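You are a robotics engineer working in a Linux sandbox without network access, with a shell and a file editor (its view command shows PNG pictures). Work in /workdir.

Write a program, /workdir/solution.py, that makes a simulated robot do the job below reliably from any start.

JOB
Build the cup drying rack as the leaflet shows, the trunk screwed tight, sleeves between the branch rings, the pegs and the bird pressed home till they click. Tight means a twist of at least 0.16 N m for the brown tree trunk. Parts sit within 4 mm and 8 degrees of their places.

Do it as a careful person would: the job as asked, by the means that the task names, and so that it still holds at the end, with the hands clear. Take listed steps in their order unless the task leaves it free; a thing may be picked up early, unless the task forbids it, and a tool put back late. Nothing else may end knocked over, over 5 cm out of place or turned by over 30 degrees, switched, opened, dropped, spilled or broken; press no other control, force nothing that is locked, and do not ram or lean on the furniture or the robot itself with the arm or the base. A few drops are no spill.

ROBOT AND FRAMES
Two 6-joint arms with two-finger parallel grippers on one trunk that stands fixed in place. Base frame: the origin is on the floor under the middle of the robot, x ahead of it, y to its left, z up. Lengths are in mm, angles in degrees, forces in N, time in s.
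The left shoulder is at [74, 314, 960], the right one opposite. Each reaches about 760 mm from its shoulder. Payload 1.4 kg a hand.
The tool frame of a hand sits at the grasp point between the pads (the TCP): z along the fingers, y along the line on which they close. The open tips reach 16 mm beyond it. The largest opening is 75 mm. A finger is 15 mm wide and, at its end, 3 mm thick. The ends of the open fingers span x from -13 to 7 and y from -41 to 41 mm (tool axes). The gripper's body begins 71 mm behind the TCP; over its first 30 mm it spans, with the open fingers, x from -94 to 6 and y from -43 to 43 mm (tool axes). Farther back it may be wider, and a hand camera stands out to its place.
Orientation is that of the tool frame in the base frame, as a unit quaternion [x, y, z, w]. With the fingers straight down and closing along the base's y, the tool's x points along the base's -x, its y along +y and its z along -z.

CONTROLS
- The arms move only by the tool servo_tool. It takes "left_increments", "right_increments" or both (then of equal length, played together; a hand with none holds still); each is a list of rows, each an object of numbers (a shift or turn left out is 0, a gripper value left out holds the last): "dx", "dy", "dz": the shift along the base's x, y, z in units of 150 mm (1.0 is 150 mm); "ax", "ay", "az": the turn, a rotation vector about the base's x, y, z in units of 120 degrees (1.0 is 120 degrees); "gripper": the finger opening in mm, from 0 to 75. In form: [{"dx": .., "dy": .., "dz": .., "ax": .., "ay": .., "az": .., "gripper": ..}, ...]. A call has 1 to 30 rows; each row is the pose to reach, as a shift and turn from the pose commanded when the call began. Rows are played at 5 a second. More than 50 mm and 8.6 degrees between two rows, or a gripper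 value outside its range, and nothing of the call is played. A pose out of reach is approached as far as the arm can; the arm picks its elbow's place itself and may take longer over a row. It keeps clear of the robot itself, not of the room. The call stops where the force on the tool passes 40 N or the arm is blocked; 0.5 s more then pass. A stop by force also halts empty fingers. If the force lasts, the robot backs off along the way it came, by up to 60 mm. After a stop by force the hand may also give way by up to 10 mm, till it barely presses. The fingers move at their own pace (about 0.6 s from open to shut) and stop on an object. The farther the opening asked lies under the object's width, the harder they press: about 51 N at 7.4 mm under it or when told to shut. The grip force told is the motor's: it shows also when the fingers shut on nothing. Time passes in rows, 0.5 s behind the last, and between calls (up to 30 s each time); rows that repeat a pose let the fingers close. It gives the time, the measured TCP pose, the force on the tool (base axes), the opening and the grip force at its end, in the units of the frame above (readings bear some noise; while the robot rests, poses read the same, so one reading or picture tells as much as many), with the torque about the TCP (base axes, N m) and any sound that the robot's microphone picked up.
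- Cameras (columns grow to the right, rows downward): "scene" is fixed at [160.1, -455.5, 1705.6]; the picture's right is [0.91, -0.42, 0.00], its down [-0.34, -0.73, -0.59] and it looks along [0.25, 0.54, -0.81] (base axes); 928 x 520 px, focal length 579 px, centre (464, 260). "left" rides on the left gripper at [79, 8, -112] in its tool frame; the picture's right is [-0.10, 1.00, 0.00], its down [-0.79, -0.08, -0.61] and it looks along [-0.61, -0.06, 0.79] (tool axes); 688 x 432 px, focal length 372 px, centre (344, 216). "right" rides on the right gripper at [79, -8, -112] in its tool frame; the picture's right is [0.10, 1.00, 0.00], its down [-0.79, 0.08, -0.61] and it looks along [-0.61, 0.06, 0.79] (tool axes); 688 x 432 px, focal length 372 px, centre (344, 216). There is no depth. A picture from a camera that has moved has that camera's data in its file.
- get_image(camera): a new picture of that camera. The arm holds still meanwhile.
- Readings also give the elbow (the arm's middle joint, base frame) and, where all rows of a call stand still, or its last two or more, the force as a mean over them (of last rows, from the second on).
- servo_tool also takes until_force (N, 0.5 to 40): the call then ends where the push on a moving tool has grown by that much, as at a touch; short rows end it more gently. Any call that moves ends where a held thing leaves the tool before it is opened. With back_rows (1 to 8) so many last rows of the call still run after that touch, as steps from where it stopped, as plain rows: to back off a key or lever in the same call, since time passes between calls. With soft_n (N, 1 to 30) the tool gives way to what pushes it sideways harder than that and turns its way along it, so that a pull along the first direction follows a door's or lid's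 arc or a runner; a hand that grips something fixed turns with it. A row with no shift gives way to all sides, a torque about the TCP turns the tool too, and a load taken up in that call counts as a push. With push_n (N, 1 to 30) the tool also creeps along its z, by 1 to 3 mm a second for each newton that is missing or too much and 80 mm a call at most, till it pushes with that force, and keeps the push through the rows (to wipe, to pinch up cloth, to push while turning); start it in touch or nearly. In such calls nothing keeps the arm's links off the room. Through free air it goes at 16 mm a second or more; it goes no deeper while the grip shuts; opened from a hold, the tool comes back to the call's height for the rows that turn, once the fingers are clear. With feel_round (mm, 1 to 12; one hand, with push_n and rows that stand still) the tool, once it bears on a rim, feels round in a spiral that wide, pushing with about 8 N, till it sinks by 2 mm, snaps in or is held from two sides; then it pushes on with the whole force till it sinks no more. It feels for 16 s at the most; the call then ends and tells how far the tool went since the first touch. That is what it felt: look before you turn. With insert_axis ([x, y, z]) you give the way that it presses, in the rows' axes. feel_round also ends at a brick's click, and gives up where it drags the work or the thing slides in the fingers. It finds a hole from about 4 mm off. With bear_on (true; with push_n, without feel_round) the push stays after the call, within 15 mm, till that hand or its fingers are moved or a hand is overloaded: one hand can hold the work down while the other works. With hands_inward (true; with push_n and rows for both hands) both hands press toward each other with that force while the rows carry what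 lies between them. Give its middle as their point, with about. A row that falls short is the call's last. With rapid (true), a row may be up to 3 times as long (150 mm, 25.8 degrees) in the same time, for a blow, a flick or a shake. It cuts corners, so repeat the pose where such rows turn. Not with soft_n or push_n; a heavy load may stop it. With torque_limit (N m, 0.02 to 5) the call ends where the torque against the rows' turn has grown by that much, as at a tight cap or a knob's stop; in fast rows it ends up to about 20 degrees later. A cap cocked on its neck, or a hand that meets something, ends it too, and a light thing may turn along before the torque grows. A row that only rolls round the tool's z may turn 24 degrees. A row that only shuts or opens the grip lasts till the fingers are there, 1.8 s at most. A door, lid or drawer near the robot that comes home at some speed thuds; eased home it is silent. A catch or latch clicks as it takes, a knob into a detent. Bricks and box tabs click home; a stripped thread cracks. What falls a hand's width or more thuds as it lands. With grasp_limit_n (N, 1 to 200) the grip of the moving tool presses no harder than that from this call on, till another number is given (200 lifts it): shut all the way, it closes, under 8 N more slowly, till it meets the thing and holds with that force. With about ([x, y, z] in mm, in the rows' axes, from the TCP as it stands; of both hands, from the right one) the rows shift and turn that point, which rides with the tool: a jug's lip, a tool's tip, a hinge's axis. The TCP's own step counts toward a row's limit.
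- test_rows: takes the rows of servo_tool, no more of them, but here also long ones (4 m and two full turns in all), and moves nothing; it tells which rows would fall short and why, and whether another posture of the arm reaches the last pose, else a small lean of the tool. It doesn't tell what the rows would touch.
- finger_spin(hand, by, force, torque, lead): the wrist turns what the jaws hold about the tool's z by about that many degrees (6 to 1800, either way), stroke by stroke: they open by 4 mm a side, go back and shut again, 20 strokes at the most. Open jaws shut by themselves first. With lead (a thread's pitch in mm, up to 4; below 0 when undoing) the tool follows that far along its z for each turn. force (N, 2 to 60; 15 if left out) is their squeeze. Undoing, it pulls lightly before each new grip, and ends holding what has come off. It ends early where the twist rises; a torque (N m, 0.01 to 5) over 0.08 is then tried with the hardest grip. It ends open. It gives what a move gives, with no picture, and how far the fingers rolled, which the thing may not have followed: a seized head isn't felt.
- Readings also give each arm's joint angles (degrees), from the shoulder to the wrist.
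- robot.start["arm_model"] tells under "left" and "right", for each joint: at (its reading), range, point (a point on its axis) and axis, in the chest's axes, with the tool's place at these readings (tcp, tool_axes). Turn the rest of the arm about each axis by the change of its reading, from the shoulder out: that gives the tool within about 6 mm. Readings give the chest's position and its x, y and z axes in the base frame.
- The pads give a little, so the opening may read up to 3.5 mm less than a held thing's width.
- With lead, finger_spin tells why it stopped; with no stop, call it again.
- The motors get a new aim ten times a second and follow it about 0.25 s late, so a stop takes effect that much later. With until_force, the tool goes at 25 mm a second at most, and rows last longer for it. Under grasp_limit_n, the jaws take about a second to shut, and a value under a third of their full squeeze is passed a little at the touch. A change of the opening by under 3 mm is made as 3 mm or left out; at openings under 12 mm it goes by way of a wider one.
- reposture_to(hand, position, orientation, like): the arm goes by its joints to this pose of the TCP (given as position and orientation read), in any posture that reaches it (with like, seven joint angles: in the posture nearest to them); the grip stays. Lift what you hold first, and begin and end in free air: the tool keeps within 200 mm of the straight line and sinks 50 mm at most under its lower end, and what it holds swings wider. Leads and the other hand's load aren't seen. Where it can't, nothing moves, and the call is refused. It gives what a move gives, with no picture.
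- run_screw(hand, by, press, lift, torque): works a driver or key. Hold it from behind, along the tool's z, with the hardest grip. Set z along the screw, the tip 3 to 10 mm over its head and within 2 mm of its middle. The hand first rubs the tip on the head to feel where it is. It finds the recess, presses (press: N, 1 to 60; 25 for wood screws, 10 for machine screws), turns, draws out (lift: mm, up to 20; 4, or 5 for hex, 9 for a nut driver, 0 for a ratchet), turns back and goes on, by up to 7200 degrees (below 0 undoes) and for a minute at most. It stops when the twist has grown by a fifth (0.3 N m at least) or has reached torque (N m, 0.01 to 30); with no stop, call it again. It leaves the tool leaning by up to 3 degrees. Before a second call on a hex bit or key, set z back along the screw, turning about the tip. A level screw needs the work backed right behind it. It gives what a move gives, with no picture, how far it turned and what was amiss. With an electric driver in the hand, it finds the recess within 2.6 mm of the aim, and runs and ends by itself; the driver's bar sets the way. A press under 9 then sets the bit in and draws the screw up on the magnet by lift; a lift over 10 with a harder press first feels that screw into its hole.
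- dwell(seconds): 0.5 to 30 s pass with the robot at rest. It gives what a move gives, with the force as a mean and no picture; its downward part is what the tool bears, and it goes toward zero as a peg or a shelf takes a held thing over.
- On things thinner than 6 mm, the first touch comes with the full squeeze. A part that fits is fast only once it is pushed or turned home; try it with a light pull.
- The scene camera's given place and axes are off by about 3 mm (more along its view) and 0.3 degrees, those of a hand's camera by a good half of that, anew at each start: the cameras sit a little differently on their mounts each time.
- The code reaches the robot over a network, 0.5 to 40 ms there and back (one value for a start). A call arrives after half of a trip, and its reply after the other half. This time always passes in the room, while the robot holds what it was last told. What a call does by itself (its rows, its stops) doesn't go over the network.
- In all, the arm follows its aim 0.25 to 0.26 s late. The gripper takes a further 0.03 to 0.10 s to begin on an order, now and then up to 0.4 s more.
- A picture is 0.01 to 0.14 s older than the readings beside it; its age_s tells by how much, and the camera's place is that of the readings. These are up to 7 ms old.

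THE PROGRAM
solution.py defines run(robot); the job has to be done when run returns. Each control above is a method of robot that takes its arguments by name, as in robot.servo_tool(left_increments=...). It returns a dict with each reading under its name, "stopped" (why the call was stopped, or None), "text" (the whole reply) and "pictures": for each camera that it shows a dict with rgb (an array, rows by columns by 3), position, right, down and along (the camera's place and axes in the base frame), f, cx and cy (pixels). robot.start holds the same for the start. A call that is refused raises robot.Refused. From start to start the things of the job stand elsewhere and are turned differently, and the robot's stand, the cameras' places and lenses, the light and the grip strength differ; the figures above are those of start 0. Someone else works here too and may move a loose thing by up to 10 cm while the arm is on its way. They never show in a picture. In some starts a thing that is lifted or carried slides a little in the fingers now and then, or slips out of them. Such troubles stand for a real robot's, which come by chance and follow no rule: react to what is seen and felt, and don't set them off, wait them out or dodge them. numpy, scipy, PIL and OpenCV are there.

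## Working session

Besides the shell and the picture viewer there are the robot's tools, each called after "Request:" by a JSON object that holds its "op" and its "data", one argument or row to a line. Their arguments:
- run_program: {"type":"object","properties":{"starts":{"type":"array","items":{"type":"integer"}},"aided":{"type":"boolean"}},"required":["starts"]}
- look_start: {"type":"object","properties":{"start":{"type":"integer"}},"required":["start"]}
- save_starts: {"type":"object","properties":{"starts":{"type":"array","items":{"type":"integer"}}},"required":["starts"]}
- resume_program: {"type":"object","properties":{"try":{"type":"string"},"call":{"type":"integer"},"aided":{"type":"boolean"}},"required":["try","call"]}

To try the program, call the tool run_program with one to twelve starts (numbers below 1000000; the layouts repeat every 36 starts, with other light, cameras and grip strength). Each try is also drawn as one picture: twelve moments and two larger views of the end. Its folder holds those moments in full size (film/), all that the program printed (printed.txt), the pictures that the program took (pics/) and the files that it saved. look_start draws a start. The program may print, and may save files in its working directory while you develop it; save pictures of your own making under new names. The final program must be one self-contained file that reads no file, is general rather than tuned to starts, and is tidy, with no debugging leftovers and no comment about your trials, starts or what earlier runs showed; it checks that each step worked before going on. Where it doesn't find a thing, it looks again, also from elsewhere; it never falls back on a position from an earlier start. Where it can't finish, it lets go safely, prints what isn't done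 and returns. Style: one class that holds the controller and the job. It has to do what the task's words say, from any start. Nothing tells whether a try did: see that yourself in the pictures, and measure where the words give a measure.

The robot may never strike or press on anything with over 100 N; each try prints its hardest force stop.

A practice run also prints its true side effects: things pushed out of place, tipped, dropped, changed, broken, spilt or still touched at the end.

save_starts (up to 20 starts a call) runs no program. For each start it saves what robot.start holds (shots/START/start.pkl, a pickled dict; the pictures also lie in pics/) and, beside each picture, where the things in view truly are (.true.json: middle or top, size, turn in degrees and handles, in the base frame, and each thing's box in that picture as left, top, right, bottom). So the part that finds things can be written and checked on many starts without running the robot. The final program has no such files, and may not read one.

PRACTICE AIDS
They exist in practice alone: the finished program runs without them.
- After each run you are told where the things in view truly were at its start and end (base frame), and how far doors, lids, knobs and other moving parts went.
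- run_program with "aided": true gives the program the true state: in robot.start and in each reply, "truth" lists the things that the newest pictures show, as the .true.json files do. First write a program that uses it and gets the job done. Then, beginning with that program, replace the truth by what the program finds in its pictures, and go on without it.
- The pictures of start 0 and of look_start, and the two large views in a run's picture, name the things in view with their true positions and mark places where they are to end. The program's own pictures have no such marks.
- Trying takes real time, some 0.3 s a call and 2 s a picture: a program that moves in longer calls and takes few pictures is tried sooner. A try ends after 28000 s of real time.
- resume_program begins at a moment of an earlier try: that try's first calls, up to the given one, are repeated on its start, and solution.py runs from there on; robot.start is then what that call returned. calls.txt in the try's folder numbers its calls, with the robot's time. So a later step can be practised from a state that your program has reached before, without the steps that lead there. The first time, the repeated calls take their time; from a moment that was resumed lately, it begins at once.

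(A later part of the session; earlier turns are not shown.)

Request:
{"op": "run_program", "data": {
  "starts": [1008,1009,1010,1011,1012,1013,1014,1015,1016,1017,1018,1019],
  "aided": false
}}

```text
start 1008: the program ran to its end; ended at 1290 s after 757 calls; force stops 0; side effects: none; picture: runs/054_start1008/film.png
truly, at the start (base frame, mm): green rack base middle [470.0, 69.0, 763.0], turned 145.0 degrees; white plate hoop middle [399.0, 407.0, 784.0], turned -91.0 degrees; white plate hoop middle [399.0, 367.0, 784.0], turned -91.0 degrees; white plate hoop middle [398.0, 327.0, 784.0], turned -91.0 degrees; white plate hoop middle [398.0, 287.0, 784.0], turned -91.0 degrees; blue spoon holder middle [379.0, -145.0, 775.0], turned 91.0 degrees; large green branch ring middle [574.0, -155.0, 762.0], turned 91.0 degrees; brown trunk sleeve middle [428.0, -249.0, 759.0], turned 91.0 degrees; medium orange branch ring middle [472.0, -153.0, 762.0], turned 91.0 degrees; brown trunk sleeve middle [429.0, -304.0, 759.0], turned 91.0 degrees; small pink branch ring middle [499.0, -272.0, 762.0], turned 91.0 degrees; short yellow peg middle [519.0, 421.0, 780.0], turned 89.0 degrees; short yellow peg middle [519.0, 371.0, 780.0], turned 89.0 degrees; short yellow peg middle [518.0, 321.0, 780.0], turned 89.0 degrees; short yellow peg middle [518.0, 271.0, 780.0], turned 89.0 degrees; tall teal peg middle [569.0, 420.0, 803.0], turned 89.0 degrees
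truly, at the end (base frame, mm): green rack base middle [381.0, 68.0, 763.0], turned 49.0 degrees; white plate hoop middle [307.0, -17.0, 788.0], turned -131.0 degrees; white plate hoop middle [325.0, 4.0, 788.0], turned -131.0 degrees; white plate hoop middle [343.0, 24.0, 788.0], turned -131.0 degrees; white plate hoop middle [361.0, 44.0, 788.0], turned -131.0 degrees; blue spoon holder middle [426.0, 46.0, 779.0], turned 111.0 degrees; large green branch ring middle [363.0, 102.0, 858.0], turned 139.0 degrees; brown trunk sleeve middle [363.0, 102.0, 869.0], turned 130.0 degrees; medium orange branch ring middle [362.0, 101.0, 892.0], turned 139.0 degrees; brown trunk sleeve middle [363.0, 102.0, 903.0], turned 141.0 degrees; small pink branch ring middle [363.0, 102.0, 926.0], turned 139.0 degrees; short yellow peg middle [412.0, 133.0, 784.0], turned 18.0 degrees; short yellow peg middle [442.0, 107.0, 784.0], turned 58.0 degrees; short yellow peg middle [472.0, 80.0, 784.0], turned 64.0 degrees; tall teal peg middle [500.0, 112.0, 807.0], turned 54.0 degrees; tall teal peg middle [470.0, 138.0, 807.0], turned 57.0 degrees
The rack is built.

start 1009: the program ran to its end; ended at 1324 s after 820 calls; force stops 0; side effects: none; picture: runs/054_start1009/film.png
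truly, at the start (base frame, mm): green rack base middle [507.0, -27.0, 763.0], turned -96.0 degrees; white plate hoop middle [406.0, 327.0, 784.0], turned -94.0 degrees; white plate hoop middle [404.0, 287.0, 784.0], turned -94.0 degrees; white plate hoop middle [401.0, 247.0, 784.0], turned -94.0 degrees; white plate hoop middle [398.0, 207.0, 784.0], turned -94.0 degrees; blue spoon holder middle [352.0, -236.0, 775.0], turned 88.0 degrees; large green branch ring middle [546.0, -259.0, 762.0], turned 88.0 degrees; brown trunk sleeve middle [395.0, -343.0, 759.0], turned 88.0 degrees; medium orange branch ring middle [444.0, -250.0, 762.0], turned 88.0 degrees; brown trunk sleeve middle [392.0, -398.0, 759.0], turned 88.0 degrees; small pink branch ring middle [463.0, -371.0, 762.0], turned 88.0 degrees; short yellow peg middle [527.0, 333.0, 780.0], turned 86.0 degrees; short yellow peg middle [524.0, 283.0, 780.0], turned 86.0 degrees; short yellow peg middle [520.0, 233.0, 780.0], turned 86.0 degrees; short yellow peg middle [516.0, 183.0, 780.0], turned 86.0 degrees; tall teal peg middle [577.0, 329.0, 803.0], turned 86.0 degrees
truly, at the end (base frame, mm): green rack base middle [366.0, -16.0, 763.0], turned 37.0 degrees; white plate hoop middle [320.0, -52.0, 788.0], turned -143.0 degrees; white plate hoop middle [342.0, -35.0, 788.0], turned -143.0 degrees; white plate hoop middle [299.0, -68.0, 788.0], turned -143.0 degrees; white plate hoop middle [278.0, -84.0, 788.0], turned -143.0 degrees; blue spoon holder middle [406.0, -47.0, 779.0], turned 112.0 degrees; large green branch ring middle [356.0, 21.0, 858.0], turned 127.0 degrees; brown trunk sleeve middle [356.0, 21.0, 869.0], turned 143.0 degrees; medium orange branch ring middle [356.0, 20.0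, 892.0], turned 127.0 degrees; brown trunk sleeve middle [356.0, 20.0, 903.0], turned 141.0 degrees; small pink branch ring middle [356.0, 20.0, 926.0], turned 127.0 degrees; short yellow peg middle [458.0, -22.0, 784.0], turned 43.0 degrees; short yellow peg middle [410.0, 42.0, 784.0], turned 25.0 degrees; short yellow peg middle [434.0, 10.0, 784.0], turned 55.0 degrees; short yellow peg middle [386.0, 74.0, 784.0], turned 66.0 degrees; tall teal peg middle [444.0, 67.0, 807.0], turned 48.0 degrees
The rack is built.

start 1010: the program ran to its end; ended at 1256 s after 755 calls; force stops 0; side effects: none; picture: runs/054_start1010/film.png
truly, at the start (base frame, mm): green rack base middle [440.0, -49.0, 763.0], turned -179.0 degrees; white plate hoop middle [406.0, 260.0, 784.0], turned -90.0 degrees; white plate hoop middle [406.0, 220.0, 784.0], turned -90.0 degrees; white plate hoop middle [406.0, 180.0, 784.0], turned -90.0 degrees; white plate hoop middle [406.0, 140.0, 784.0], turned -90.0 degrees; blue spoon holder middle [342.0, -283.0, 775.0], turned 89.0 degrees; large green branch ring middle [537.0, -301.0, 762.0], turned 89.0 degrees; brown trunk sleeve middle [374.0, -381.0, 759.0], turned -86.0 degrees; medium orange branch ring middle [435.0, -295.0, 762.0], turned 89.0 degrees; brown trunk sleeve middle [386.0, -444.0, 759.0], turned 89.0 degrees; small pink branch ring middle [462.0, -404.0, 762.0], turned -176.0 degrees; short yellow peg middle [526.0, 275.0, 780.0], turned 90.0 degrees; short yellow peg middle [526.0, 225.0, 780.0], turned 90.0 degrees; short yellow peg middle [526.0, 175.0, 780.0], turned 90.0 degrees; short yellow peg middle [526.0, 125.0, 780.0], turned 90.0 degrees; tall teal peg middle [576.0,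 275.0, 803.0], turned 90.0 degrees
truly, at the end (base frame, mm): green rack base middle [355.0, -60.0, 763.0], turned 33.0 degrees; white plate hoop middle [329.0, -76.0, 788.0], turned -147.0 degrees; white plate hoop middle [284.0, -105.0, 788.0], turned -147.0 degrees; white plate hoop middle [306.0, -91.0, 788.0], turned -148.0 degrees; white plate hoop middle [261.0, -120.0, 788.0], turned -147.0 degrees; blue spoon holder middle [393.0, -93.0, 779.0], turned 121.0 degrees; large green branch ring middle [348.0, -22.0, 858.0], turned 123.0 degrees; brown trunk sleeve middle [348.0, -22.0, 869.0], turned -30.0 degrees; medium orange branch ring middle [348.0, -22.0, 892.0], turned 122.0 degrees; small pink branch ring middle [348.0, -22.0, 926.0], turned -148.0 degrees; short yellow peg middle [447.0, -72.0, 784.0], turned 53.0 degrees; short yellow peg middle [425.0, -39.0, 784.0], turned 60.0 degrees; tall teal peg middle [460.0, -16.0, 807.0], turned 43.0 degrees; tall teal peg middle [439.0, 18.0, 807.0], turned 62.0 degrees; tall teal peg middle [417.0, 51.0, 807.0], turned 61.0 degrees; tall teal peg middle [482.0, -49.0, 807.0], turned 71.0 degrees
The rack is built.

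start 1011: the program ran to its end; ended at 1448 s after 886 calls; force stops 0; side effects: none; picture: runs/054_start1011/film.png
truly, at the start (base frame, mm): green rack base middle [520.0, 72.0, 763.0], turned -149.0 degrees; white plate hoop middle [456.0, 410.0, 784.0], turned -90.0 degrees; white plate hoop middle [456.0, 370.0, 784.0], turned -90.0 degrees; white plate hoop middle [456.0, 330.0, 784.0], turned -90.0 degrees; white plate hoop middle [456.0, 290.0, 784.0], turned -90.0 degrees; blue spoon holder middle [407.0, -132.0, 775.0], turned 89.0 degrees; large green branch ring middle [602.0, -152.0, 762.0], turned 89.0 degrees; brown trunk sleeve middle [452.0, -239.0, 759.0], turned 89.0 degrees; medium orange branch ring middle [500.0, -145.0, 762.0], turned 89.0 degrees; brown trunk sleeve middle [460.0, -312.0, 759.0], turned -88.0 degrees; small pink branch ring middle [521.0, -265.0, 762.0], turned 89.0 degrees; short yellow peg middle [576.0, 425.0, 780.0], turned 90.0 degrees; short yellow peg middle [576.0, 375.0, 780.0], turned 90.0 degrees; short yellow peg middle [576.0, 325.0, 780.0], turned 90.0 degrees; short yellow peg middle [576.0, 275.0, 780.0], turned 90.0 degrees; tall teal peg middle [626.0, 425.0, 803.0], turned 90.0 degrees
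truly, at the end (base frame, mm): green rack base middle [433.0, 83.0, 763.0], turned 52.0 degrees; white plate hoop middle [364.0, -6.0, 788.0], turned -128.0 degrees; white plate hoop middle [381.0, 16.0, 788.0], turned -128.0 degrees; white plate hoop middle [397.0, 37.0, 788.0], turned -128.0 degrees; white plate hoop middle [414.0, 58.0, 788.0], turned -128.0 degrees; blue spoon holder middle [479.0, 65.0, 779.0], turned 99.0 degrees; large green branch ring middle [413.0, 116.0, 858.0], turned 142.0 degrees; brown trunk sleeve middle [413.0, 116.0, 869.0], turned 128.0 degrees; medium orange branch ring middle [412.0, 117.0, 892.0], turned 144.0 degrees; brown trunk sleeve middle [413.0, 117.0, 903.0], turned -127.0 degrees; small pink branch ring middle [413.0, 116.0, 926.0], turned 142.0 degrees; short yellow peg middle [460.0, 151.0, 784.0], turned 26.0 degrees; short yellow peg middle [492.0, 126.0, 784.0], turned 55.0 degrees; short yellow peg middle [428.0, 175.0, 784.0], turned 67.0 degrees; short yellow peg middle [523.0, 102.0, 784.0], turned 69.0 degrees; tall teal peg middle [454.0, 208.0, 807.0], turned 64.0 degrees
The rack is built.

start 1012: the program ran to its end; ended at 1165 s after 704 calls; force stops 0; side effects: none; picture: runs/054_start1012/film.png
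truly, at the start (base frame, mm): green rack base middle [360.0, 2.0, 763.0], turned -2.0 degrees; white plate hoop middle [309.0, 336.0, 784.0], turned -98.0 degrees; white plate hoop middle [304.0, 297.0, 784.0], turned -98.0 degrees; white plate hoop middle [298.0, 257.0, 784.0], turned -98.0 degrees; white plate hoop middle [292.0, 217.0, 784.0], turned -98.0 degrees; blue spoon holder middle [278.0, -214.0, 775.0], turned 80.0 degrees; large green branch ring middle [469.0, -283.0, 762.0], turned 178.0 degrees; brown trunk sleeve middle [306.0, -326.0, 759.0], turned 80.0 degrees; medium orange branch ring middle [368.0, -241.0, 762.0], turned 80.0 degrees; brown trunk sleeve middle [296.0, -380.0, 759.0], turned 80.0 degrees; small pink branch ring middle [370.0, -363.0, 762.0], turned 80.0 degrees; short yellow peg middle [430.0, 333.0, 780.0], turned 82.0 degrees; short yellow peg middle [423.0, 284.0, 780.0], turned 82.0 degrees; short yellow peg middle [416.0, 235.0, 780.0], turned 82.0 degrees; short yellow peg middle [408.0, 185.0, 780.0], turned 82.0 degrees; tall teal peg middle [480.0, 326.0, 803.0], turned 82.0 degrees
truly, at the end (base frame, mm): green rack base middle [360.0, -12.0, 763.0], turned 38.0 degrees; white plate hoop middle [314.0, -48.0, 788.0], turned -143.0 degrees; white plate hoop middle [272.0, -80.0, 788.0], turned -142.0 degrees; white plate hoop middle [293.0, -64.0, 788.0], turned -142.0 degrees; white plate hoop middle [336.0, -31.0, 788.0], turned -143.0 degrees; blue spoon holder middle [400.0, -42.0, 779.0], turned 96.0 degrees; large green branch ring middle [350.0, 25.0, 858.0], turned -143.0 degrees; brown trunk sleeve middle [349.0, 25.0, 869.0], turned 143.0 degrees; medium orange branch ring middle [349.0, 25.0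, 892.0], turned 127.0 degrees; brown trunk sleeve middle [349.0, 25.0, 903.0], turned -168.0 degrees; small pink branch ring middle [349.0, 25.0, 926.0], turned 127.0 degrees; short yellow peg middle [379.0, 78.0, 784.0], turned 46.0 degrees; short yellow peg middle [428.0, 15.0, 784.0], turned 41.0 degrees; short yellow peg middle [452.0, -17.0, 784.0], turned 49.0 degrees; short yellow peg middle [403.0, 47.0, 784.0], turned 31.0 degrees; tall teal peg middle [485.0, 9.0, 807.0], turned 44.0 degrees
The rack is built.

start 1013: the program ran to its end; ended at 1341 s after 812 calls; force stops 0; side effects: none; picture: runs/054_start1013/film.png
truly, at the start (base frame, mm): green rack base middle [364.0, 64.0, 763.0], turned -160.0 degrees; white plate hoop middle [288.0, 400.0, 784.0], turned -89.0 degrees; white plate hoop middle [288.0, 360.0, 784.0], turned -89.0 degrees; white plate hoop middle [289.0, 320.0, 784.0], turned -89.0 degrees; white plate hoop middle [290.0, 280.0, 784.0], turned -89.0 degrees; blue spoon holder middle [281.0, -131.0, 775.0], turned 88.0 degrees; large green branch ring middle [475.0, -153.0, 762.0], turned 88.0 degrees; brown trunk sleeve middle [324.0, -237.0, 759.0], turned 88.0 degrees; medium orange branch ring middle [373.0, -144.0, 762.0], turned 88.0 degrees; brown trunk sleeve middle [322.0, -292.0, 759.0], turned 88.0 degrees; small pink branch ring middle [393.0, -265.0, 762.0], turned 88.0 degrees; short yellow peg middle [408.0, 416.0, 780.0], turned 91.0 degrees; short yellow peg middle [408.0, 366.0, 780.0], turned 91.0 degrees; short yellow peg middle [409.0, 316.0, 780.0], turned 91.0 degrees; short yellow peg middle [410.0, 266.0, 780.0], turned 91.0 degrees; tall teal peg middle [458.0, 417.0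, 803.0], turned 91.0 degrees
truly, at the end (base frame, mm): green rack base middle [409.0, 73.0, 763.0], turned 51.0 degrees; white plate hoop middle [338.0, -14.0, 788.0], turned -129.0 degrees; white plate hoop middle [355.0, 7.0, 788.0], turned -129.0 degrees; white plate hoop middle [389.0, 49.0, 788.0], turned -130.0 degrees; white plate hoop middle [372.0, 27.0, 788.0], turned -129.0 degrees; blue spoon holder middle [454.0, 53.0, 779.0], turned 82.0 degrees; large green branch ring middle [390.0, 107.0, 858.0], turned 141.0 degrees; brown trunk sleeve middle [390.0, 107.0, 869.0], turned 108.0 degrees; medium orange branch ring middle [390.0, 106.0, 892.0], turned 141.0 degrees; brown trunk sleeve middle [390.0, 106.0, 903.0], turned 94.0 degrees; small pink branch ring middle [390.0, 107.0, 926.0], turned 141.0 degrees; short yellow peg middle [437.0, 140.0, 784.0], turned 18.0 degrees; short yellow peg middle [468.0, 115.0, 784.0], turned 55.0 degrees; short yellow peg middle [406.0, 165.0, 784.0], turned 66.0 degrees; short yellow peg middle [499.0, 89.0, 784.0], turned 74.0 degrees; tall teal peg middle [464.0, 172.0, 807.0], turned 56.0 degrees
The rack is built.

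start 1014: the program ran to its end; ended at 1256 s after 760 calls; force stops 0; side effects: none; picture: runs/054_start1014/film.png
truly, at the start (base frame, mm): green rack base middle [418.0, 62.0, 763.0], turned 25.0 degrees; white plate hoop middle [347.0, 398.0, 784.0], turned -89.0 degrees; white plate hoop middle [348.0, 358.0, 784.0], turned -89.0 degrees; white plate hoop middle [348.0, 318.0, 784.0], turned -89.0 degrees; white plate hoop middle [349.0, 278.0, 784.0], turned -89.0 degrees; blue spoon holder middle [305.0, -149.0, 775.0], turned 88.0 degrees; large green branch ring middle [499.0, -170.0, 762.0], turned 88.0 degrees; brown trunk sleeve middle [348.0, -255.0, 759.0], turned 88.0 degrees; medium orange branch ring middle [397.0, -162.0, 762.0], turned 88.0 degrees; brown trunk sleeve middle [361.0, -314.0, 759.0], turned -32.0 degrees; small pink branch ring middle [420.0, -297.0, 762.0], turned -81.0 degrees; short yellow peg middle [467.0, 415.0, 780.0], turned 91.0 degrees; short yellow peg middle [468.0, 365.0, 780.0], turned 91.0 degrees; short yellow peg middle [468.0, 315.0, 780.0], turned 91.0 degrees; short yellow peg middle [469.0, 265.0, 780.0], turned 91.0 degrees; tall teal peg middle [517.0, 415.0, 803.0], turned 91.0 degrees
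truly, at the end (base frame, mm): green rack base middle [378.0, 60.0, 763.0], turned 43.0 degrees; white plate hoop middle [297.0, -17.0, 788.0], turned -137.0 degrees; white plate hoop middle [356.0, 39.0, 788.0], turned -137.0 degrees; white plate hoop middle [317.0, 1.0, 788.0], turned -137.0 degrees; white plate hoop middle [336.0, 20.0, 788.0], turned -137.0 degrees; blue spoon holder middle [421.0, 33.0, 779.0], turned 101.0 degrees; large green branch ring middle [365.0, 95.0, 858.0], turned 133.0 degrees; brown trunk sleeve middle [365.0, 95.0, 869.0], turned 130.0 degrees; medium orange branch ring middle [364.0, 95.0, 892.0], turned 132.0 degrees; brown trunk sleeve middle [364.0, 95.0, 903.0], turned -34.0 degrees; small pink branch ring middle [364.0, 95.0, 926.0], turned -47.0 degrees; short yellow peg middle [389.0, 151.0, 784.0], turned 54.0 degrees; short yellow peg middle [443.0, 93.0, 784.0], turned 49.0 degrees; short yellow peg middle [416.0, 122.0, 785.0], turned 22.0 degrees; short yellow peg middle [471.0, 64.0, 784.0], turned 66.0 degrees; tall teal peg middle [501.0, 92.0, 807.0], turned 48.0 degrees
The rack is built.

start 1015: the program ran to its end; ended at 1316 s after 797 calls; force stops 0; side effects: none; picture: runs/054_start1015/film.png
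truly, at the start (base frame, mm): green rack base middle [409.0, 72.0, 763.0], turned 163.0 degrees; white plate hoop middle [363.0, 413.0, 784.0], turned -89.0 degrees; white plate hoop middle [364.0, 373.0, 784.0], turned -89.0 degrees; white plate hoop middle [364.0, 333.0, 784.0], turned -89.0 degrees; white plate hoop middle [365.0, 293.0, 784.0], turned -89.0 degrees; blue spoon holder middle [323.0, -121.0, 775.0], turned 83.0 degrees; large green branch ring middle [515.0, -158.0, 762.0], turned 83.0 degrees; brown trunk sleeve middle [357.0, -231.0, 759.0], turned 83.0 degrees; medium orange branch ring middle [414.0, -142.0, 762.0], turned 83.0 degrees; brown trunk sleeve middle [329.0, -301.0, 759.0], turned 13.0 degrees; small pink branch ring middle [424.0, -264.0, 762.0], turned 83.0 degrees; short yellow peg middle [483.0, 429.0, 780.0], turned 91.0 degrees; short yellow peg middle [484.0, 379.0, 780.0], turned 91.0 degrees; short yellow peg middle [484.0, 329.0, 780.0], turned 91.0 degrees; short yellow peg middle [485.0, 279.0, 780.0], turned 91.0 degrees; tall teal peg middle [533.0, 430.0, 803.0], turned 91.0 degrees
truly, at the end (base frame, mm): green rack base middle [384.0, 79.0, 763.0], turned 59.0 degrees; white plate hoop middle [326.0, -17.0, 788.0], turned -121.0 degrees; white plate hoop middle [340.0, 6.0, 788.0], turned -121.0 degrees; white plate hoop middle [355.0, 29.0, 788.0], turned -121.0 degrees; white plate hoop middle [368.0, 52.0, 788.0], turned -122.0 degrees; blue spoon holder middle [432.0, 65.0, 779.0], turned 90.0 degrees; large green branch ring middle [361.0, 110.0, 858.0], turned 148.0 degrees; brown trunk sleeve middle [362.0, 110.0, 869.0], turned 126.0 degrees; medium orange branch ring middle [362.0, 110.0, 892.0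], turned 149.0 degrees; brown trunk sleeve middle [361.0, 110.0, 903.0], turned -16.0 degrees; small pink branch ring middle [362.0, 110.0, 926.0], turned 149.0 degrees; short yellow peg middle [370.0, 170.0, 784.0], turned 57.0 degrees; short yellow peg middle [472.0, 107.0, 784.0], turned 51.0 degrees; short yellow peg middle [438.0, 128.0, 784.0], turned 67.0 degrees; tall teal peg middle [494.0, 143.0, 807.0], turned 53.0 degrees; tall teal peg middle [460.0, 164.0, 807.0], turned 62.0 degrees
The rack is built.

start 1016: the program ran to its end; ended at 1290 s after 784 calls; force stops 0; side effects: none; picture: runs/054_start1016/film.png
truly, at the start (base frame, mm): green rack base middle [488.0, 10.0, 763.0], turned -171.0 degrees; white plate hoop middle [394.0, 361.0, 784.0], turned -92.0 degrees; white plate hoop middle [393.0, 321.0, 784.0], turned -92.0 degrees; white plate hoop middle [391.0, 281.0, 784.0], turned -92.0 degrees; white plate hoop middle [390.0, 241.0, 784.0], turned -92.0 degrees; blue spoon holder middle [344.0, -188.0, 775.0], turned 90.0 degrees; large green branch ring middle [539.0, -201.0, 762.0], turned 90.0 degrees; brown trunk sleeve middle [392.0, -292.0, 759.0], turned 90.0 degrees; medium orange branch ring middle [437.0, -197.0, 762.0], turned 90.0 degrees; brown trunk sleeve middle [382.0, -334.0, 759.0], turned 10.0 degrees; small pink branch ring middle [462.0, -317.0, 762.0], turned 90.0 degrees; short yellow peg middle [514.0, 372.0, 780.0], turned 88.0 degrees; short yellow peg middle [513.0, 322.0, 780.0], turned 88.0 degrees; short yellow peg middle [511.0, 272.0, 780.0], turned 88.0 degrees; short yellow peg middle [510.0, 222.0, 780.0], turned 88.0 degrees; tall teal peg middle [564.0, 370.0, 803.0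], turned 88.0 degrees
truly, at the end (base frame, mm): green rack base middle [375.0, 31.0, 763.0], turned 43.0 degrees; white plate hoop middle [333.0, -8.0, 788.0], turned -137.0 degrees; white plate hoop middle [352.0, 10.0, 788.0], turned -137.0 degrees; white plate hoop middle [293.0, -45.0, 788.0], turned -137.0 degrees; white plate hoop middle [313.0, -27.0, 788.0], turned -137.0 degrees; blue spoon holder middle [418.0, 5.0, 779.0], turned 110.0 degrees; large green branch ring middle [361.0, 68.0, 858.0], turned 133.0 degrees; brown trunk sleeve middle [361.0, 67.0, 869.0], turned 103.0 degrees; medium orange branch ring middle [362.0, 67.0, 892.0], turned 132.0 degrees; brown trunk sleeve middle [362.0, 67.0, 903.0], turned 64.0 degrees; small pink branch ring middle [362.0, 67.0, 926.0], turned 133.0 degrees; short yellow peg middle [467.0, 35.0, 784.0], turned 46.0 degrees; short yellow peg middle [413.0, 93.0, 784.0], turned 33.0 degrees; short yellow peg middle [440.0, 64.0, 784.0], turned 69.0 degrees; tall teal peg middle [498.0, 63.0, 807.0], turned 51.0 degrees; tall teal peg middle [471.0, 93.0, 807.0], turned 56.0 degrees
The rack is built.

start 1017: the program ran to its end; ended at 1393 s after 859 calls; force stops 0; side effects: none; picture: runs/054_start1017/film.png
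truly, at the start (base frame, mm): green rack base middle [390.0, 125.0, 763.0], turned -92.0 degrees; white plate hoop middle [330.0, 457.0, 784.0], turned -91.0 degrees; white plate hoop middle [329.0, 417.0, 784.0], turned -91.0 degrees; white plate hoop middle [328.0, 377.0, 784.0], turned -91.0 degrees; white plate hoop middle [328.0, 337.0, 784.0], turned -91.0 degrees; blue spoon holder middle [300.0, -79.0, 775.0], turned 88.0 degrees; large green branch ring middle [494.0, -102.0, 762.0], turned 88.0 degrees; brown trunk sleeve middle [342.0, -185.0, 759.0], turned 88.0 degrees; medium orange branch ring middle [392.0, -92.0, 762.0], turned 88.0 degrees; brown trunk sleeve middle [340.0, -240.0, 759.0], turned 88.0 degrees; small pink branch ring middle [423.0, -218.0, 762.0], turned -31.0 degrees; short yellow peg middle [450.0, 470.0, 780.0], turned 89.0 degrees; short yellow peg middle [449.0, 420.0, 780.0], turned 89.0 degrees; short yellow peg middle [448.0, 370.0, 780.0], turned 89.0 degrees; short yellow peg middle [447.0, 320.0, 780.0], turned 89.0 degrees; tall teal peg middle [500.0, 469.0, 803.0], turned 89.0 degrees
truly, at the end (base frame, mm): green rack base middle [382.0, 130.0, 763.0], turned 49.0 degrees; white plate hoop middle [308.0, 46.0, 788.0], turned -131.0 degrees; white plate hoop middle [325.0, 66.0, 788.0], turned -131.0 degrees; white plate hoop middle [343.0, 87.0, 788.0], turned -131.0 degrees; white plate hoop middle [361.0, 107.0, 788.0], turned -132.0 degrees; blue spoon holder middle [426.0, 109.0, 779.0], turned 86.0 degrees; large green branch ring middle [365.0, 165.0, 858.0], turned 138.0 degrees; brown trunk sleeve middle [364.0, 164.0, 869.0], turned 126.0 degrees; medium orange branch ring middle [364.0, 164.0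, 892.0], turned 138.0 degrees; brown trunk sleeve middle [364.0, 164.0, 903.0], turned 134.0 degrees; short yellow peg middle [413.0, 196.0, 784.0], turned 22.0 degrees; short yellow peg middle [443.0, 169.0, 784.0], turned 57.0 degrees; short yellow peg middle [473.0, 143.0, 784.0], turned 51.0 degrees; tall teal peg middle [441.0, 227.0, 807.0], turned 49.0 degrees; tall teal peg middle [501.0, 174.0, 807.0], turned 57.0 degrees; tall teal peg middle [471.0, 201.0, 807.0], turned 62.0 degrees
The rack is built.

start 1018: the program ran to its end; ended at 1345 s after 825 calls; force stops 0; side effects: none; picture: runs/054_start1018/film.png
truly, at the start (base frame, mm): green rack base middle [365.0, 46.0, 763.0], turned 169.0 degrees; white plate hoop middle [299.0, 362.0, 784.0], turned -91.0 degrees; white plate hoop middle [298.0, 322.0, 784.0], turned -91.0 degrees; white plate hoop middle [297.0, 282.0, 784.0], turned -91.0 degrees; white plate hoop middle [297.0, 242.0, 784.0], turned -91.0 degrees; blue spoon holder middle [253.0, -207.0, 775.0], turned 92.0 degrees; large green branch ring middle [463.0, -229.0, 762.0], turned -101.0 degrees; brown trunk sleeve middle [307.0, -296.0, 759.0], turned -167.0 degrees; medium orange branch ring middle [346.0, -214.0, 762.0], turned 92.0 degrees; brown trunk sleeve middle [317.0, -378.0, 759.0], turned -89.0 degrees; small pink branch ring middle [374.0, -333.0, 762.0], turned 92.0 degrees; short yellow peg middle [419.0, 375.0, 780.0], turned 89.0 degrees; short yellow peg middle [418.0, 325.0, 780.0], turned 89.0 degrees; short yellow peg middle [417.0, 275.0, 780.0], turned 89.0 degrees; short yellow peg middle [416.0, 225.0, 780.0], turned 89.0 degrees; tall teal peg middle [469.0, 374.0,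 803.0], turned 89.0 degrees
truly, at the end (base frame, mm): green rack base middle [399.0, 34.0, 763.0], turned 45.0 degrees; white plate hoop middle [319.0, -44.0, 788.0], turned -135.0 degrees; white plate hoop middle [357.0, -7.0, 788.0], turned -135.0 degrees; white plate hoop middle [377.0, 12.0, 788.0], turned -136.0 degrees; white plate hoop middle [339.0, -26.0, 788.0], turned -135.0 degrees; blue spoon holder middle [442.0, 9.0, 779.0], turned 82.0 degrees; large green branch ring middle [384.0, 70.0, 858.0], turned -45.0 degrees; brown trunk sleeve middle [384.0, 69.0, 869.0], turned -152.0 degrees; medium orange branch ring middle [384.0, 69.0, 892.0], turned 135.0 degrees; brown trunk sleeve middle [384.0, 69.0, 903.0], turned 45.0 degrees; small pink branch ring middle [384.0, 69.0, 926.0], turned 135.0 degrees; short yellow peg middle [491.0, 40.0, 784.0], turned 52.0 degrees; short yellow peg middle [435.0, 97.0, 784.0], turned 35.0 degrees; short yellow peg middle [463.0, 69.0, 784.0], turned 72.0 degrees; tall teal peg middle [465.0, 127.0, 807.0], turned 53.0 degrees; tall teal peg middle [493.0, 98.0, 807.0], turned 57.0 degrees
The rack is built.

start 1019: the program ran to its end; ended at 1515 s after 892 calls; force stops 0; side effects: none; picture: runs/054_start1019/film.png
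truly, at the start (base frame, mm): green rack base middle [490.0, 31.0, 763.0], turned -83.0 degrees; white plate hoop middle [456.0, 360.0, 784.0], turned -90.0 degrees; white plate hoop middle [456.0, 320.0, 784.0], turned -90.0 degrees; white plate hoop middle [456.0, 280.0, 784.0], turned -90.0 degrees; white plate hoop middle [456.0, 240.0, 784.0], turned -90.0 degrees; blue spoon holder middle [432.0, -187.0, 775.0], turned 88.0 degrees; large green branch ring middle [626.0, -207.0, 762.0], turned 88.0 degrees; brown trunk sleeve middle [492.0, -305.0, 759.0], turned 165.0 degrees; medium orange branch ring middle [525.0, -199.0, 762.0], turned 88.0 degrees; brown trunk sleeve middle [475.0, -348.0, 759.0], turned 88.0 degrees; small pink branch ring middle [548.0, -305.0, 762.0], turned -99.0 degrees; short yellow peg middle [576.0, 375.0, 780.0], turned 90.0 degrees; short yellow peg middle [576.0, 325.0, 780.0], turned 90.0 degrees; short yellow peg middle [576.0, 275.0, 780.0], turned 90.0 degrees; short yellow peg middle [576.0, 225.0, 780.0], turned 90.0 degrees; tall teal peg middle [626.0, 375.0, 803.0], turned 90.0 degrees
truly, at the end (base frame, mm): green rack base middle [367.0, 35.0, 762.0], turned 35.0 degrees; white plate hoop middle [318.0, 2.0, 786.0], turned -145.0 degrees; white plate hoop middle [272.0, -31.0, 785.0], turned -145.0 degrees; white plate hoop middle [296.0, -14.0, 786.0], turned -145.0 degrees; white plate hoop middle [338.0, 16.0, 787.0], turned -145.0 degrees; blue spoon holder middle [405.0, 3.0, 779.0], turned 110.0 degrees; large green branch ring middle [356.0, 73.0, 857.0], turned 125.0 degrees; brown trunk sleeve middle [355.0, 72.0, 868.0], turned -123.0 degrees; medium orange branch ring middle [354.0, 72.0, 890.0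], turned 125.0 degrees; brown trunk sleeve middle [354.0, 72.0, 902.0], turned 155.0 degrees; small pink branch ring middle [354.0, 73.0, 924.0], turned -55.0 degrees; short yellow peg middle [412.0, 92.0, 785.0], turned 5.0 degrees; short yellow peg middle [435.0, 59.0, 785.0], turned 48.0 degrees; short yellow peg middle [458.0, 26.0, 786.0], turned 50.0 degrees; short yellow peg middle [389.0, 125.0, 784.0], turned 71.0 degrees; tall teal peg middle [469.0, 83.0, 808.0], turned 41.0 degrees
The rack is built.
```

View /workdir/runs/054_start1019/film.png

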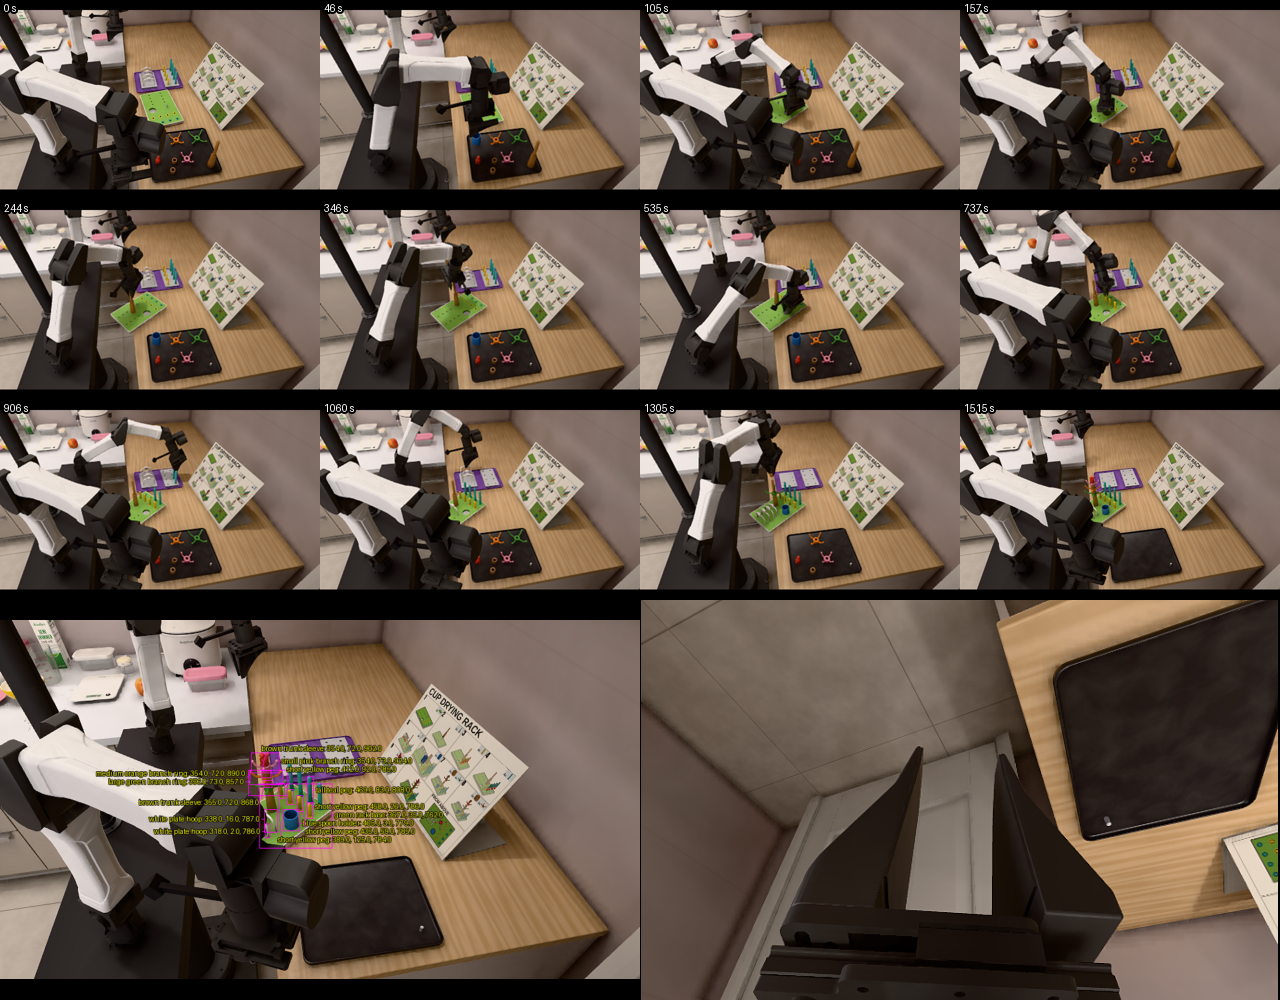

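```bash
cd /workdir && ls runs/054_start1019 runs/054_start1019/film && cat runs/054_start1019/printed.txt | tail -5; ls runs/054_start1019/pics | wc -l
```

```text
runs/054_start1019:
calls.txt
film
film.png
pics
printed.txt
solution.py

runs/054_start1019/film:
00_0s.png
01_46s.png
02_105s.png
03_157s.png
04_244s.png
05_346s.png
06_535s.png
07_737s.png
08_906s.png
09_1060s.png
10_1305s.png
11_1515s.png
The rack is built.
380
```

View /workdir/runs/054_start1019/film/10_1305s.png

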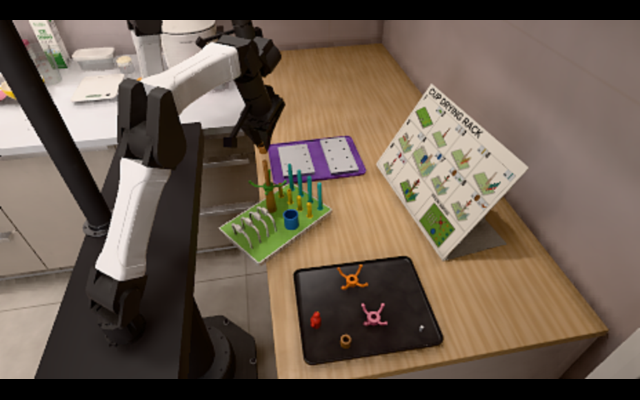

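View /workdir/runs/054_start1019/film/04_244s.png

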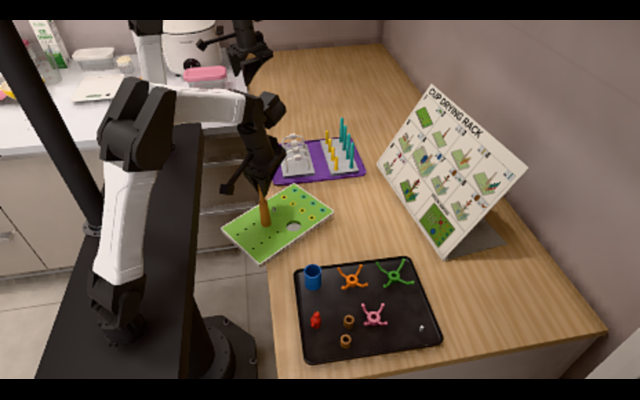

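```bash
cd /workdir && ls shots | wc -l && ls shots | sort -n | tr '\n' ' ' && ls shots/0 shots/0/pics && cat shots/0/pics/*scene*.true.json | head -c 1500; cat dev/lay.py; cat dev/load.py
```

```text
36
0 1 2 3 4 5 6 7 8 9 10 11 12 13 14 15 16 17 18 19 20 21 22 23 24 25 26 27 28 29 30 31 32 33 34 35 shots/0:
pics
start.pkl

shots/0/pics:
000_left.json
000_left.png
000_left.true.json
000_right.json
000_right.png
000_right.true.json
000_scene.json
000_scene.png
000_scene.true.json
{"time_s": 0.0, "things": [{"name": "green rack base", "centre": [470.0, 69.0, 763.0], "size": [266.0, 176.0, 36.0], "yaw": 145.0, "tilt": 0, "foot_top_z": [745.0, 781.0], "box": [419, 252, 567, 349]}, {"name": "white plate hoop", "centre": [399.0, 407.0, 784.0], "size": [12.0, 77.0, 71.0], "yaw": -91.0, "tilt": 0, "foot_top_z": [749.0, 820.0], "box": [380, 172, 414, 199]}, {"name": "white plate hoop", "centre": [399.0, 367.0, 784.0], "size": [12.0, 77.0, 71.0], "yaw": -91.0, "tilt": 0, "foot_top_z": [749.0, 820.0], "box": [386, 184, 420, 211]}, {"name": "white plate hoop", "centre": [398.0, 327.0, 784.0], "size": [12.0, 77.0, 71.0], "yaw": -91.0, "tilt": 0, "foot_top_z": [749.0, 820.0], "box": [393, 197, 427, 224]}, {"name": "white plate hoop", "centre": [398.0, 287.0, 784.0], "size": [12.0, 77.0, 71.0], "yaw": -91.0, "tilt": 0, "foot_top_z": [749.0, 820.0], "box": [400, 210, 435, 238]}, {"name": "blue spoon holder", "centre": [379.0, -145.0, 775.0], "size": [40.0, 40.0, 52.0], "yaw": 91.0, "tilt": 0, "foot_top_z": [749.0, 801.0], "box": [493, 392, 518, 426]}, {"name": "large green branch ring", "centre": [574.0, -155.0, 762.0], "size": [74.0, 74.0, 26.0], "yaw": 91.0, "tilt": 0, "foot_top_z": [749.0, 775.0], "box": [577, 345, 635, 396]}, {"name": "brown trunk sleeve", "centre": [428.0, -249.0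, 759.0], "size": [22.0, 22.0, 20.0], "yaw": 91.0, "tilt": 0, "foot_top_z": [749.0, 769.0], "box": [553, 447, 568, 464]}, {"name": "medium orange branch ring", "centre": [472.0, -153.0,import json,glob,numpy as np
def layout(n):
    th=[]
    for f in glob.glob(f'/workdir/shots/{n}/pics/*.true.json'):
        for t in json.load(open(f))['things']:
            if not any(t['name']==u['name'] and t['centre']==u['centre'] for u in th): th.append(t)
    return th
if __name__=='__main__':
  for n in range(36):
    th=layout(n); g=lambda s:[t for t in th if s in t['name']]
    f=lambda s:' '.join('%d,%d/%d'%(*t['centre'][:2],t['yaw']) for t in g(s)[:1]) or '-'
    hp=g('hoop'); 
    print(n,'base',f('base'),'| hoops',len(hp),np.mean([t['centre'][:2] for t in hp],0).round() if hp else '',hp[0]['yaw'] if hp else '','| holder',f('holder'),'| bird',f('bird'),'| trunk',f('tree'),'| green',f('green branch'))
import pickle,time,sys
for f in ('geo','shapes','vis','dbg'): exec(open(f'/workdir/dev/{f}.py').read())
def views(path):
    V=pickle.load(open(path,'rb'))
    for v in V: v.rgb=v.rgb.astype('f4')
    return V
def label(im,t): cv2.putText(im,str(t),(5,18),0,0.55,(0,0,255),2); return im
```

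```bash
cd /workdir && ls runs/054_start1019/pics | head -20; head -c 600 runs/054_start1019/calls.txt; echo; cat shots/11/pics/000_scene.json; python3 dev/lay.py | cut -c1-110; cat dev/M.py dev/S.py; cat dev/mk.sh; cat dev/harness.py
```

```text
000_left.json
000_left.png
000_right.json
000_right.png
000_scene.json
000_scene.png
002_left.json
002_left.png
005_left.json
005_left.png
007_left.json
007_left.png
010_left.json
010_left.png
012_left.json
012_left.png
016_right.json
016_right.png
019_right.json
019_right.png
1 4.5 s servo_tool
2 4.5 s get_image
3 8.9 s servo_tool
4 8.9 s get_image
5 13.1 s servo_tool
6 13.1 s get_image
7 15.7 s servo_tool
8 15.7 s get_image
9 18.1 s servo_tool
10 18.1 s get_image
11 23.0 s servo_tool
12 27.6 s servo_tool
13 27.6 s get_image
14 32.3 s servo_tool
15 32.3 s get_image
16 36.7 s servo_tool
17 36.7 s get_image
18 39.7 s servo_tool
19 39.7 s get_image
20 42.4 s servo_tool
21 42.4 s get_image
22 45.6 s servo_tool
23 45.7 s get_image
24 52.9 s servo_tool
25 52.9 s get_image
26 59.7 s servo_tool
27 59.8 s get_image
28 67.9 s servo_tool
29 70.1 s servo_tool
30 70.1 s get_ima
{"position": [408.4, -828.7, 1404.5], "right": [0.9845, -0.1754, 0.0], "down": [-0.0988, -0.5548, -0.8261], "along": [0.1449, 0.8133, -0.5635], "f": 600.9, "cx": 464.0, "cy": 260.0, "age_s": 0.094}0 base 470,69/145 | hoops 4 [398. 347.] -91.0 | holder 379,-145/91 | bird - | trunk - | green 574,-155/91
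1 base 507,-27/-96 | hoops 4 [402. 267.] -94.0 | holder 352,-236/88 | bird - | trunk - | green 546,-259/88
2 base 440,-49/-179 | hoops 4 [406. 200.] -90.0 | holder 342,-283/89 | bird - | trunk - | green 537,-301/89
3 base 520,72/-149 | hoops 4 [456. 350.] -90.0 | holder 407,-132/89 | bird - | trunk - | green 602,-152/89
4 base 360,2/-2 | hoops 4 [301. 277.] -98.0 | holder 278,-214/80 | bird - | trunk - | green 469,-283/178
5 base 364,64/-160 | hoops 4 [289. 340.] -89.0 | holder 281,-131/88 | bird - | trunk - | green 475,-152/88
6 base 418,62/25 | hoops 4 [348. 338.] -89.0 | holder 305,-149/88 | bird - | trunk - | green 499,-170/88
7 base 409,72/163 | hoops 4 [364. 353.] -89.0 | holder 323,-121/83 | bird - | trunk - | green 515,-158/83
8 base 488,10/-171 | hoops 4 [392. 301.] -92.0 | holder 344,-188/90 | bird - | trunk - | green 539,-201/90
9 base 390,125/-92 | hoops 4 [329. 397.] -91.0 | holder 300,-79/88 | bird - | trunk - | green 494,-102/88
10 base 365,46/169 | hoops 4 [298. 302.] -91.0 | holder 253,-207/92 | bird - | trunk - | green 463,-229/-101
11 base 490,31/-83 | hoops 4 [456. 300.] -90.0 | holder 432,-187/88 | bird - | trunk - | green 626,-207/88
12 base 524,59/28 | hoops 4 [441. 352.] -93.0 | holder 422,-156/93 | bird - | trunk - | green 618,-160/93
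13 base 518,23/167 | hoops 4 [462. 293.] -90.0 | holder 395,-190/90 | bird - | trunk - | green 590,-206/90
14 base 459,124/105 | hoops 4 [406. 400.] -90.0 | holder 367,-96/89 | bird - | trunk - | green 562,-115/89
15 base 417,123/84 | hoops 4 [388. 406.] -90.0 | holder 366,-95/90 | bird - | trunk - | green 561,-110/90
16 base 416,-79/-146 | hoops 4 [350. 197.] -90.0 | holder 319,-300/90 | bird - | trunk - | green 528,-326/171
17 base 532,14/82 | hoops 4 [454. 330.] -99.0 | holder 411,-207/91 | bird - | trunk - | green 615,-197/-8
18 base 459,77/-32 | hoops 4 [405. 378.] -98.0 | holder 357,-136/88 | bird - | trunk - | green 551,-159/88
19 base 520,53/-2 | hoops 2 [460. 414.] -97.0 | holder 425,-135/88 | bird - | trunk - | green 619,-158/88
20 base 424,4/7 | hoops 4 [332. 305.] -92.0 | holder 316,-177/86 | bird - | trunk - | green 509,-205/86
21 base 520,39/11 | hoops 4 [456. 350.] -90.0 | holder 399,-154/94 | bird - | trunk - | green 609,-143/-111
22 base 515,90/167 | hoops 4 [456. 350.] -90.0 | holder 401,-111/92 | bird - | trunk - | green 596,-120/92
23 base 415,-17/-168 | hoops 4 [356. 250.] -90.0 | holder 308,-216/88 | bird - | trunk - | green 502,-237/88
24 base 447,-28/-100 | hoops 4 [351. 249.] -90.0 | holder 325,-242/92 | bird - | trunk - | green 520,-252/92
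25 base 443,-37/-175 | hoops 4 [386. 242.] -88.0 | holder 349,-219/92 | bird - | trunk - | green 544,-227/92
26 base 365,25/81 | hoops 4 [290. 299.] -91.0 | holder 259,-181/90 | bird - | trunk - | green 454,-198/90
27 base 400,26/-98 | hoops 4 [349. 322.] -97.0 | holder 314,-180/88 | bird - | trunk - | green 508,-203/88
28 base 403,115/-75 | hoops 4 [401. 414.] -93.0 | holder 366,-95/90 | bird - | trunk - | green 561,-110/90
29 base 366,93/7 | hoops 4 [306. 350.] -90.0 | holder 260,-114/95 | bird - | trunk - | green 456,-112/95
30 base 437,6/7 | hoops 4 [347. 283.] -87.0 | holder 316,-195/90 | bird - | trunk - | green 521,-227/-119
31 base 437,54/-8 | hoops 4 [341. 357.] -94.0 | holder 329,-119/89 | bird - | trunk - | green 523,-139/89
32 base 475,97/168 | hoops 4 [406. 400.] -90.0 | holder 345,-79/90 | bird - | trunk - | green 540,-93/90
33 base 317,-76/-74 | hoops 4 [306. 200.] -90.0 | holder 271,-303/93 | bird - | trunk - | green 467,-309/93
34 base 355,-25/-88 | hoops 4 [294. 258.] -93.0 | holder 271,-250/93 | bird - | trunk - | green 466,-256/93
35 base 369,56/-89 | hoops 4 [361. 374.] -97.0 | holder 316,-145/90 | bird - | trunk - | green 511,-160/90
import pickle,glob,time,sys,json
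exec(''.join(open(f'/workdir/dev/{n}.py').read() for n in ('geo','shapes','vis','kit','dbg')))
ALLK = {s[0].name: s[0] for s in LEAFLET}
def mviews(folder):
    M=pickle.load(open(f'/workdir/runs/{folder}/meta.pkl','rb'))
    files=sorted((f for f in glob.glob(f'/workdir/runs/{folder}/pics/*.png') if not os.path.basename(f).startswith('000') and 'scene' not in f),key=lambda f:int(os.path.basename(f).split('_')[0]))
    files=files[-len(M):]
    out={}
    for m,f in zip(M,files):
        v=SimpleNamespace(**m); v.file=f; out[v.n]=v
    return out
import os
def ld(v):
    v.raw=cv2.imread(v.file)[:,:,::-1]
    v.rgb=cv2.GaussianBlur(v.raw.astype('f4'),(0,0),0.7); v.hidden=np.zeros(v.rgb.shape[:2],'u1'); v.hidden=paint(v,hand_solids(v.width),v.tool,5); return v
def bgr(v,s=1): return cv2.resize(np.clip(v.rgb,0,255).astype('u1')[:,:,::-1],None,fx=s,fy=s,interpolation=cv2.INTER_AREA)
exec(''.join(open(f'/workdir/dev/{n}.py').read() for n in ('geo','shapes','vis','kit','core','dbg','harness')))
RackBuilder.note=lambda self,*a: print(*a)
RackBuilder.show=lambda *a: None
def state(folder,n):
    B = RackBuilder.__new__(RackBuilder); B.__dict__.update(U_(open(f'/workdir/runs/{folder}/state_{n}.pkl', 'rb')).load()); return B
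#!/bin/bash
# mk.sh [folder call [stop]]
cd /workdir; cat dev/geo.py dev/shapes.py dev/vis.py dev/kit.py dev/core.py dev/dbg.py dev/harness.py > solution.py
if [ -n "$2" ]; then echo "
def run(robot):
    B = restore(robot, '$1', $2); B.stop = ${3:-99}; guarded(B, B.build)" >> solution.py
else echo "
def run(robot):
    B = RackBuilder(Counted(robot)); B.stop = ${1:-99}; guarded(B, B.build)" >> solution.py; fi
python3 -c "exec(open('/workdir/solution.py').read())"


import pickle, os, glob, time, traceback, io
class Counted:
    def __init__(self, robot, n=0):
        self._r, self.n, self.start, self.Refused = robot, n, robot.start, robot.Refused
    def __getattr__(self, name):
        f = getattr(self._r, name)
        def call(*a, **k):
            self.n += 1
            return f(*a, **k)
        return call
ALLK = {s[0].name: s[0] for s in LEAFLET}
class P_(pickle.Pickler):
    def persistent_id(self, o): return o.name if isinstance(o, SimpleNamespace) and hasattr(o, 'thick') and hasattr(o, 'merit') else None
class U_(pickle.Unpickler):
    def persistent_load(self, n): return ALLK[n]
T0 = time.time(); LOGF = []; META = []
def _note(self, *a):
    if not LOGF: LOGF.append(open('log.txt', 'w'))
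    print('%4d' % self.robot.n, *a, file=LOGF[0], flush=True)
def _keep(self, v):
    v.n = self.robot.n; META.append({**{k: x for k, x in vars(v).items() if k not in ('rgb', 'hidden')}, 'width': self.arms[v.hand].width, 'base': self.base, 'grasp': self.held and self.held.grasp, 'kind': self.held and self.held.kind.name, 'seated': [(p.kind.name, p.seat) for p in self.seated]})
    pickle.dump(META, open('meta.pkl', 'wb'))
def _show(self, v, items):
    cv2.imwrite('o%04d.jpg' % v.n, overlay(v, items, 1))
def _checkpoint(self, tag):
    d = {k: v for k, v in self.__dict__.items() if k not in ('robot', 'reply', 'view', 'items', 'items2', 'troubles', 'prepare')}
    P_(open(f'state_{self.robot.n}.pkl', 'wb')).dump(d); self.note('CHECKPOINT', tag, 't=%.0f' % (time.time() - T0))
RackBuilder.note, RackBuilder.keep, RackBuilder.show, RackBuilder.checkpoint, RackBuilder.stop = _note, _keep, _show, _checkpoint, 99
RackBuilder.skip = ()
def restore(robot, folder, n):
    B = RackBuilder.__new__(RackBuilder); B.__dict__.update(U_(open(f'/workdir/runs/{folder}/state_{n}.pkl', 'rb')).load())
    B.robot = Counted(robot, n); B.troubles = (RuntimeError, ValueError, robot.Refused); B.read(robot.start); return B
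def guarded(B, f):
    try: f()
    except Exception as e:
        B.note('CRASH', traceback.format_exc()[-900:]); print('CRASH', B.robot.n, repr(e))
    print('seated', len(B.seated), 'calls', B.robot.n, 'real %.0f' % (time.time() - T0))
TRUTHS = []
_old_getattr = Counted.__getattr__
def _ga(self, name):
    f = _old_getattr(self, name)
    def call(*a, **k):
        r = f(*a, **k)
        if name == 'get_image' and 'truth' in r:
            TRUTHS.append((self.n, r['truth'])); pickle.dump(TRUTHS, open('truth.pkl', 'wb'))
        return r
    return call
Counted.__getattr__ = _ga
def score(B):
    r = B.robot.get_image(camera='scene')
    if 'truth' not in r: return
    T = list(r['truth']); names = {t['name'] for t in T}
    for n, tr in TRUTHS[::-1]:
        new = [t for t in tr if t['name'] not in names]; T += new; names |= {t['name'] for t in new}
    b = [t for t in T if 'base' in t['name']][0]; base = shift(*b['centre'][:2], 0) @ turn(2, b['yaw'])
    W = {'trunk': [(*STUD, 852)], 'yellow': [(*h, 784) for h in YELLOW_HOLES], 'teal': [(*h, 807) for h in TEAL_HOLES], 'hoop': [(*h, 788) for h in HOOP_PLACES],
         'holder': [(*WELL, 779)], 'green branch': [(*STUD, 858)], 'orange': [(*STUD, 892)], 'pink': [(*STUD, 926)], 'sleeve': [(*STUD, 869), (*STUD, 903)], 'bird': [(*STUD, 944.5)]}
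    bad, info = [], []
    for t in T:
        k = [k for k in W if k in t['name']]
        if not k: continue
        k = k[-1]; p = apply(inv(base), t['centre']); e = min((p - w for w in W[k]), key=norm)
        y = wrap(t['yaw'] - b['yaw'], 90) if k in ('green branch', 'orange', 'pink', 'bird', 'hoop') else 0
        s = '%s %s y%.0f t%s' % (k[:6], e.round().astype(int).tolist(), y, t.get('tilt'))
        if k in ('green branch', 'orange', 'pink', 'bird'): info.append('%s%.0f' % (k[0], y))
        if k == 'bird': info.append(str(e.round().astype(int).tolist()))
        if norm(e) > (3.2 if k != 'bird' else 6) or abs(y) > 6 or t.get('tilt', 0) > 5: bad.append(s)
    B.note('SCORE', len(T), 'BAD' if bad else 'ok', bad, *info)
```

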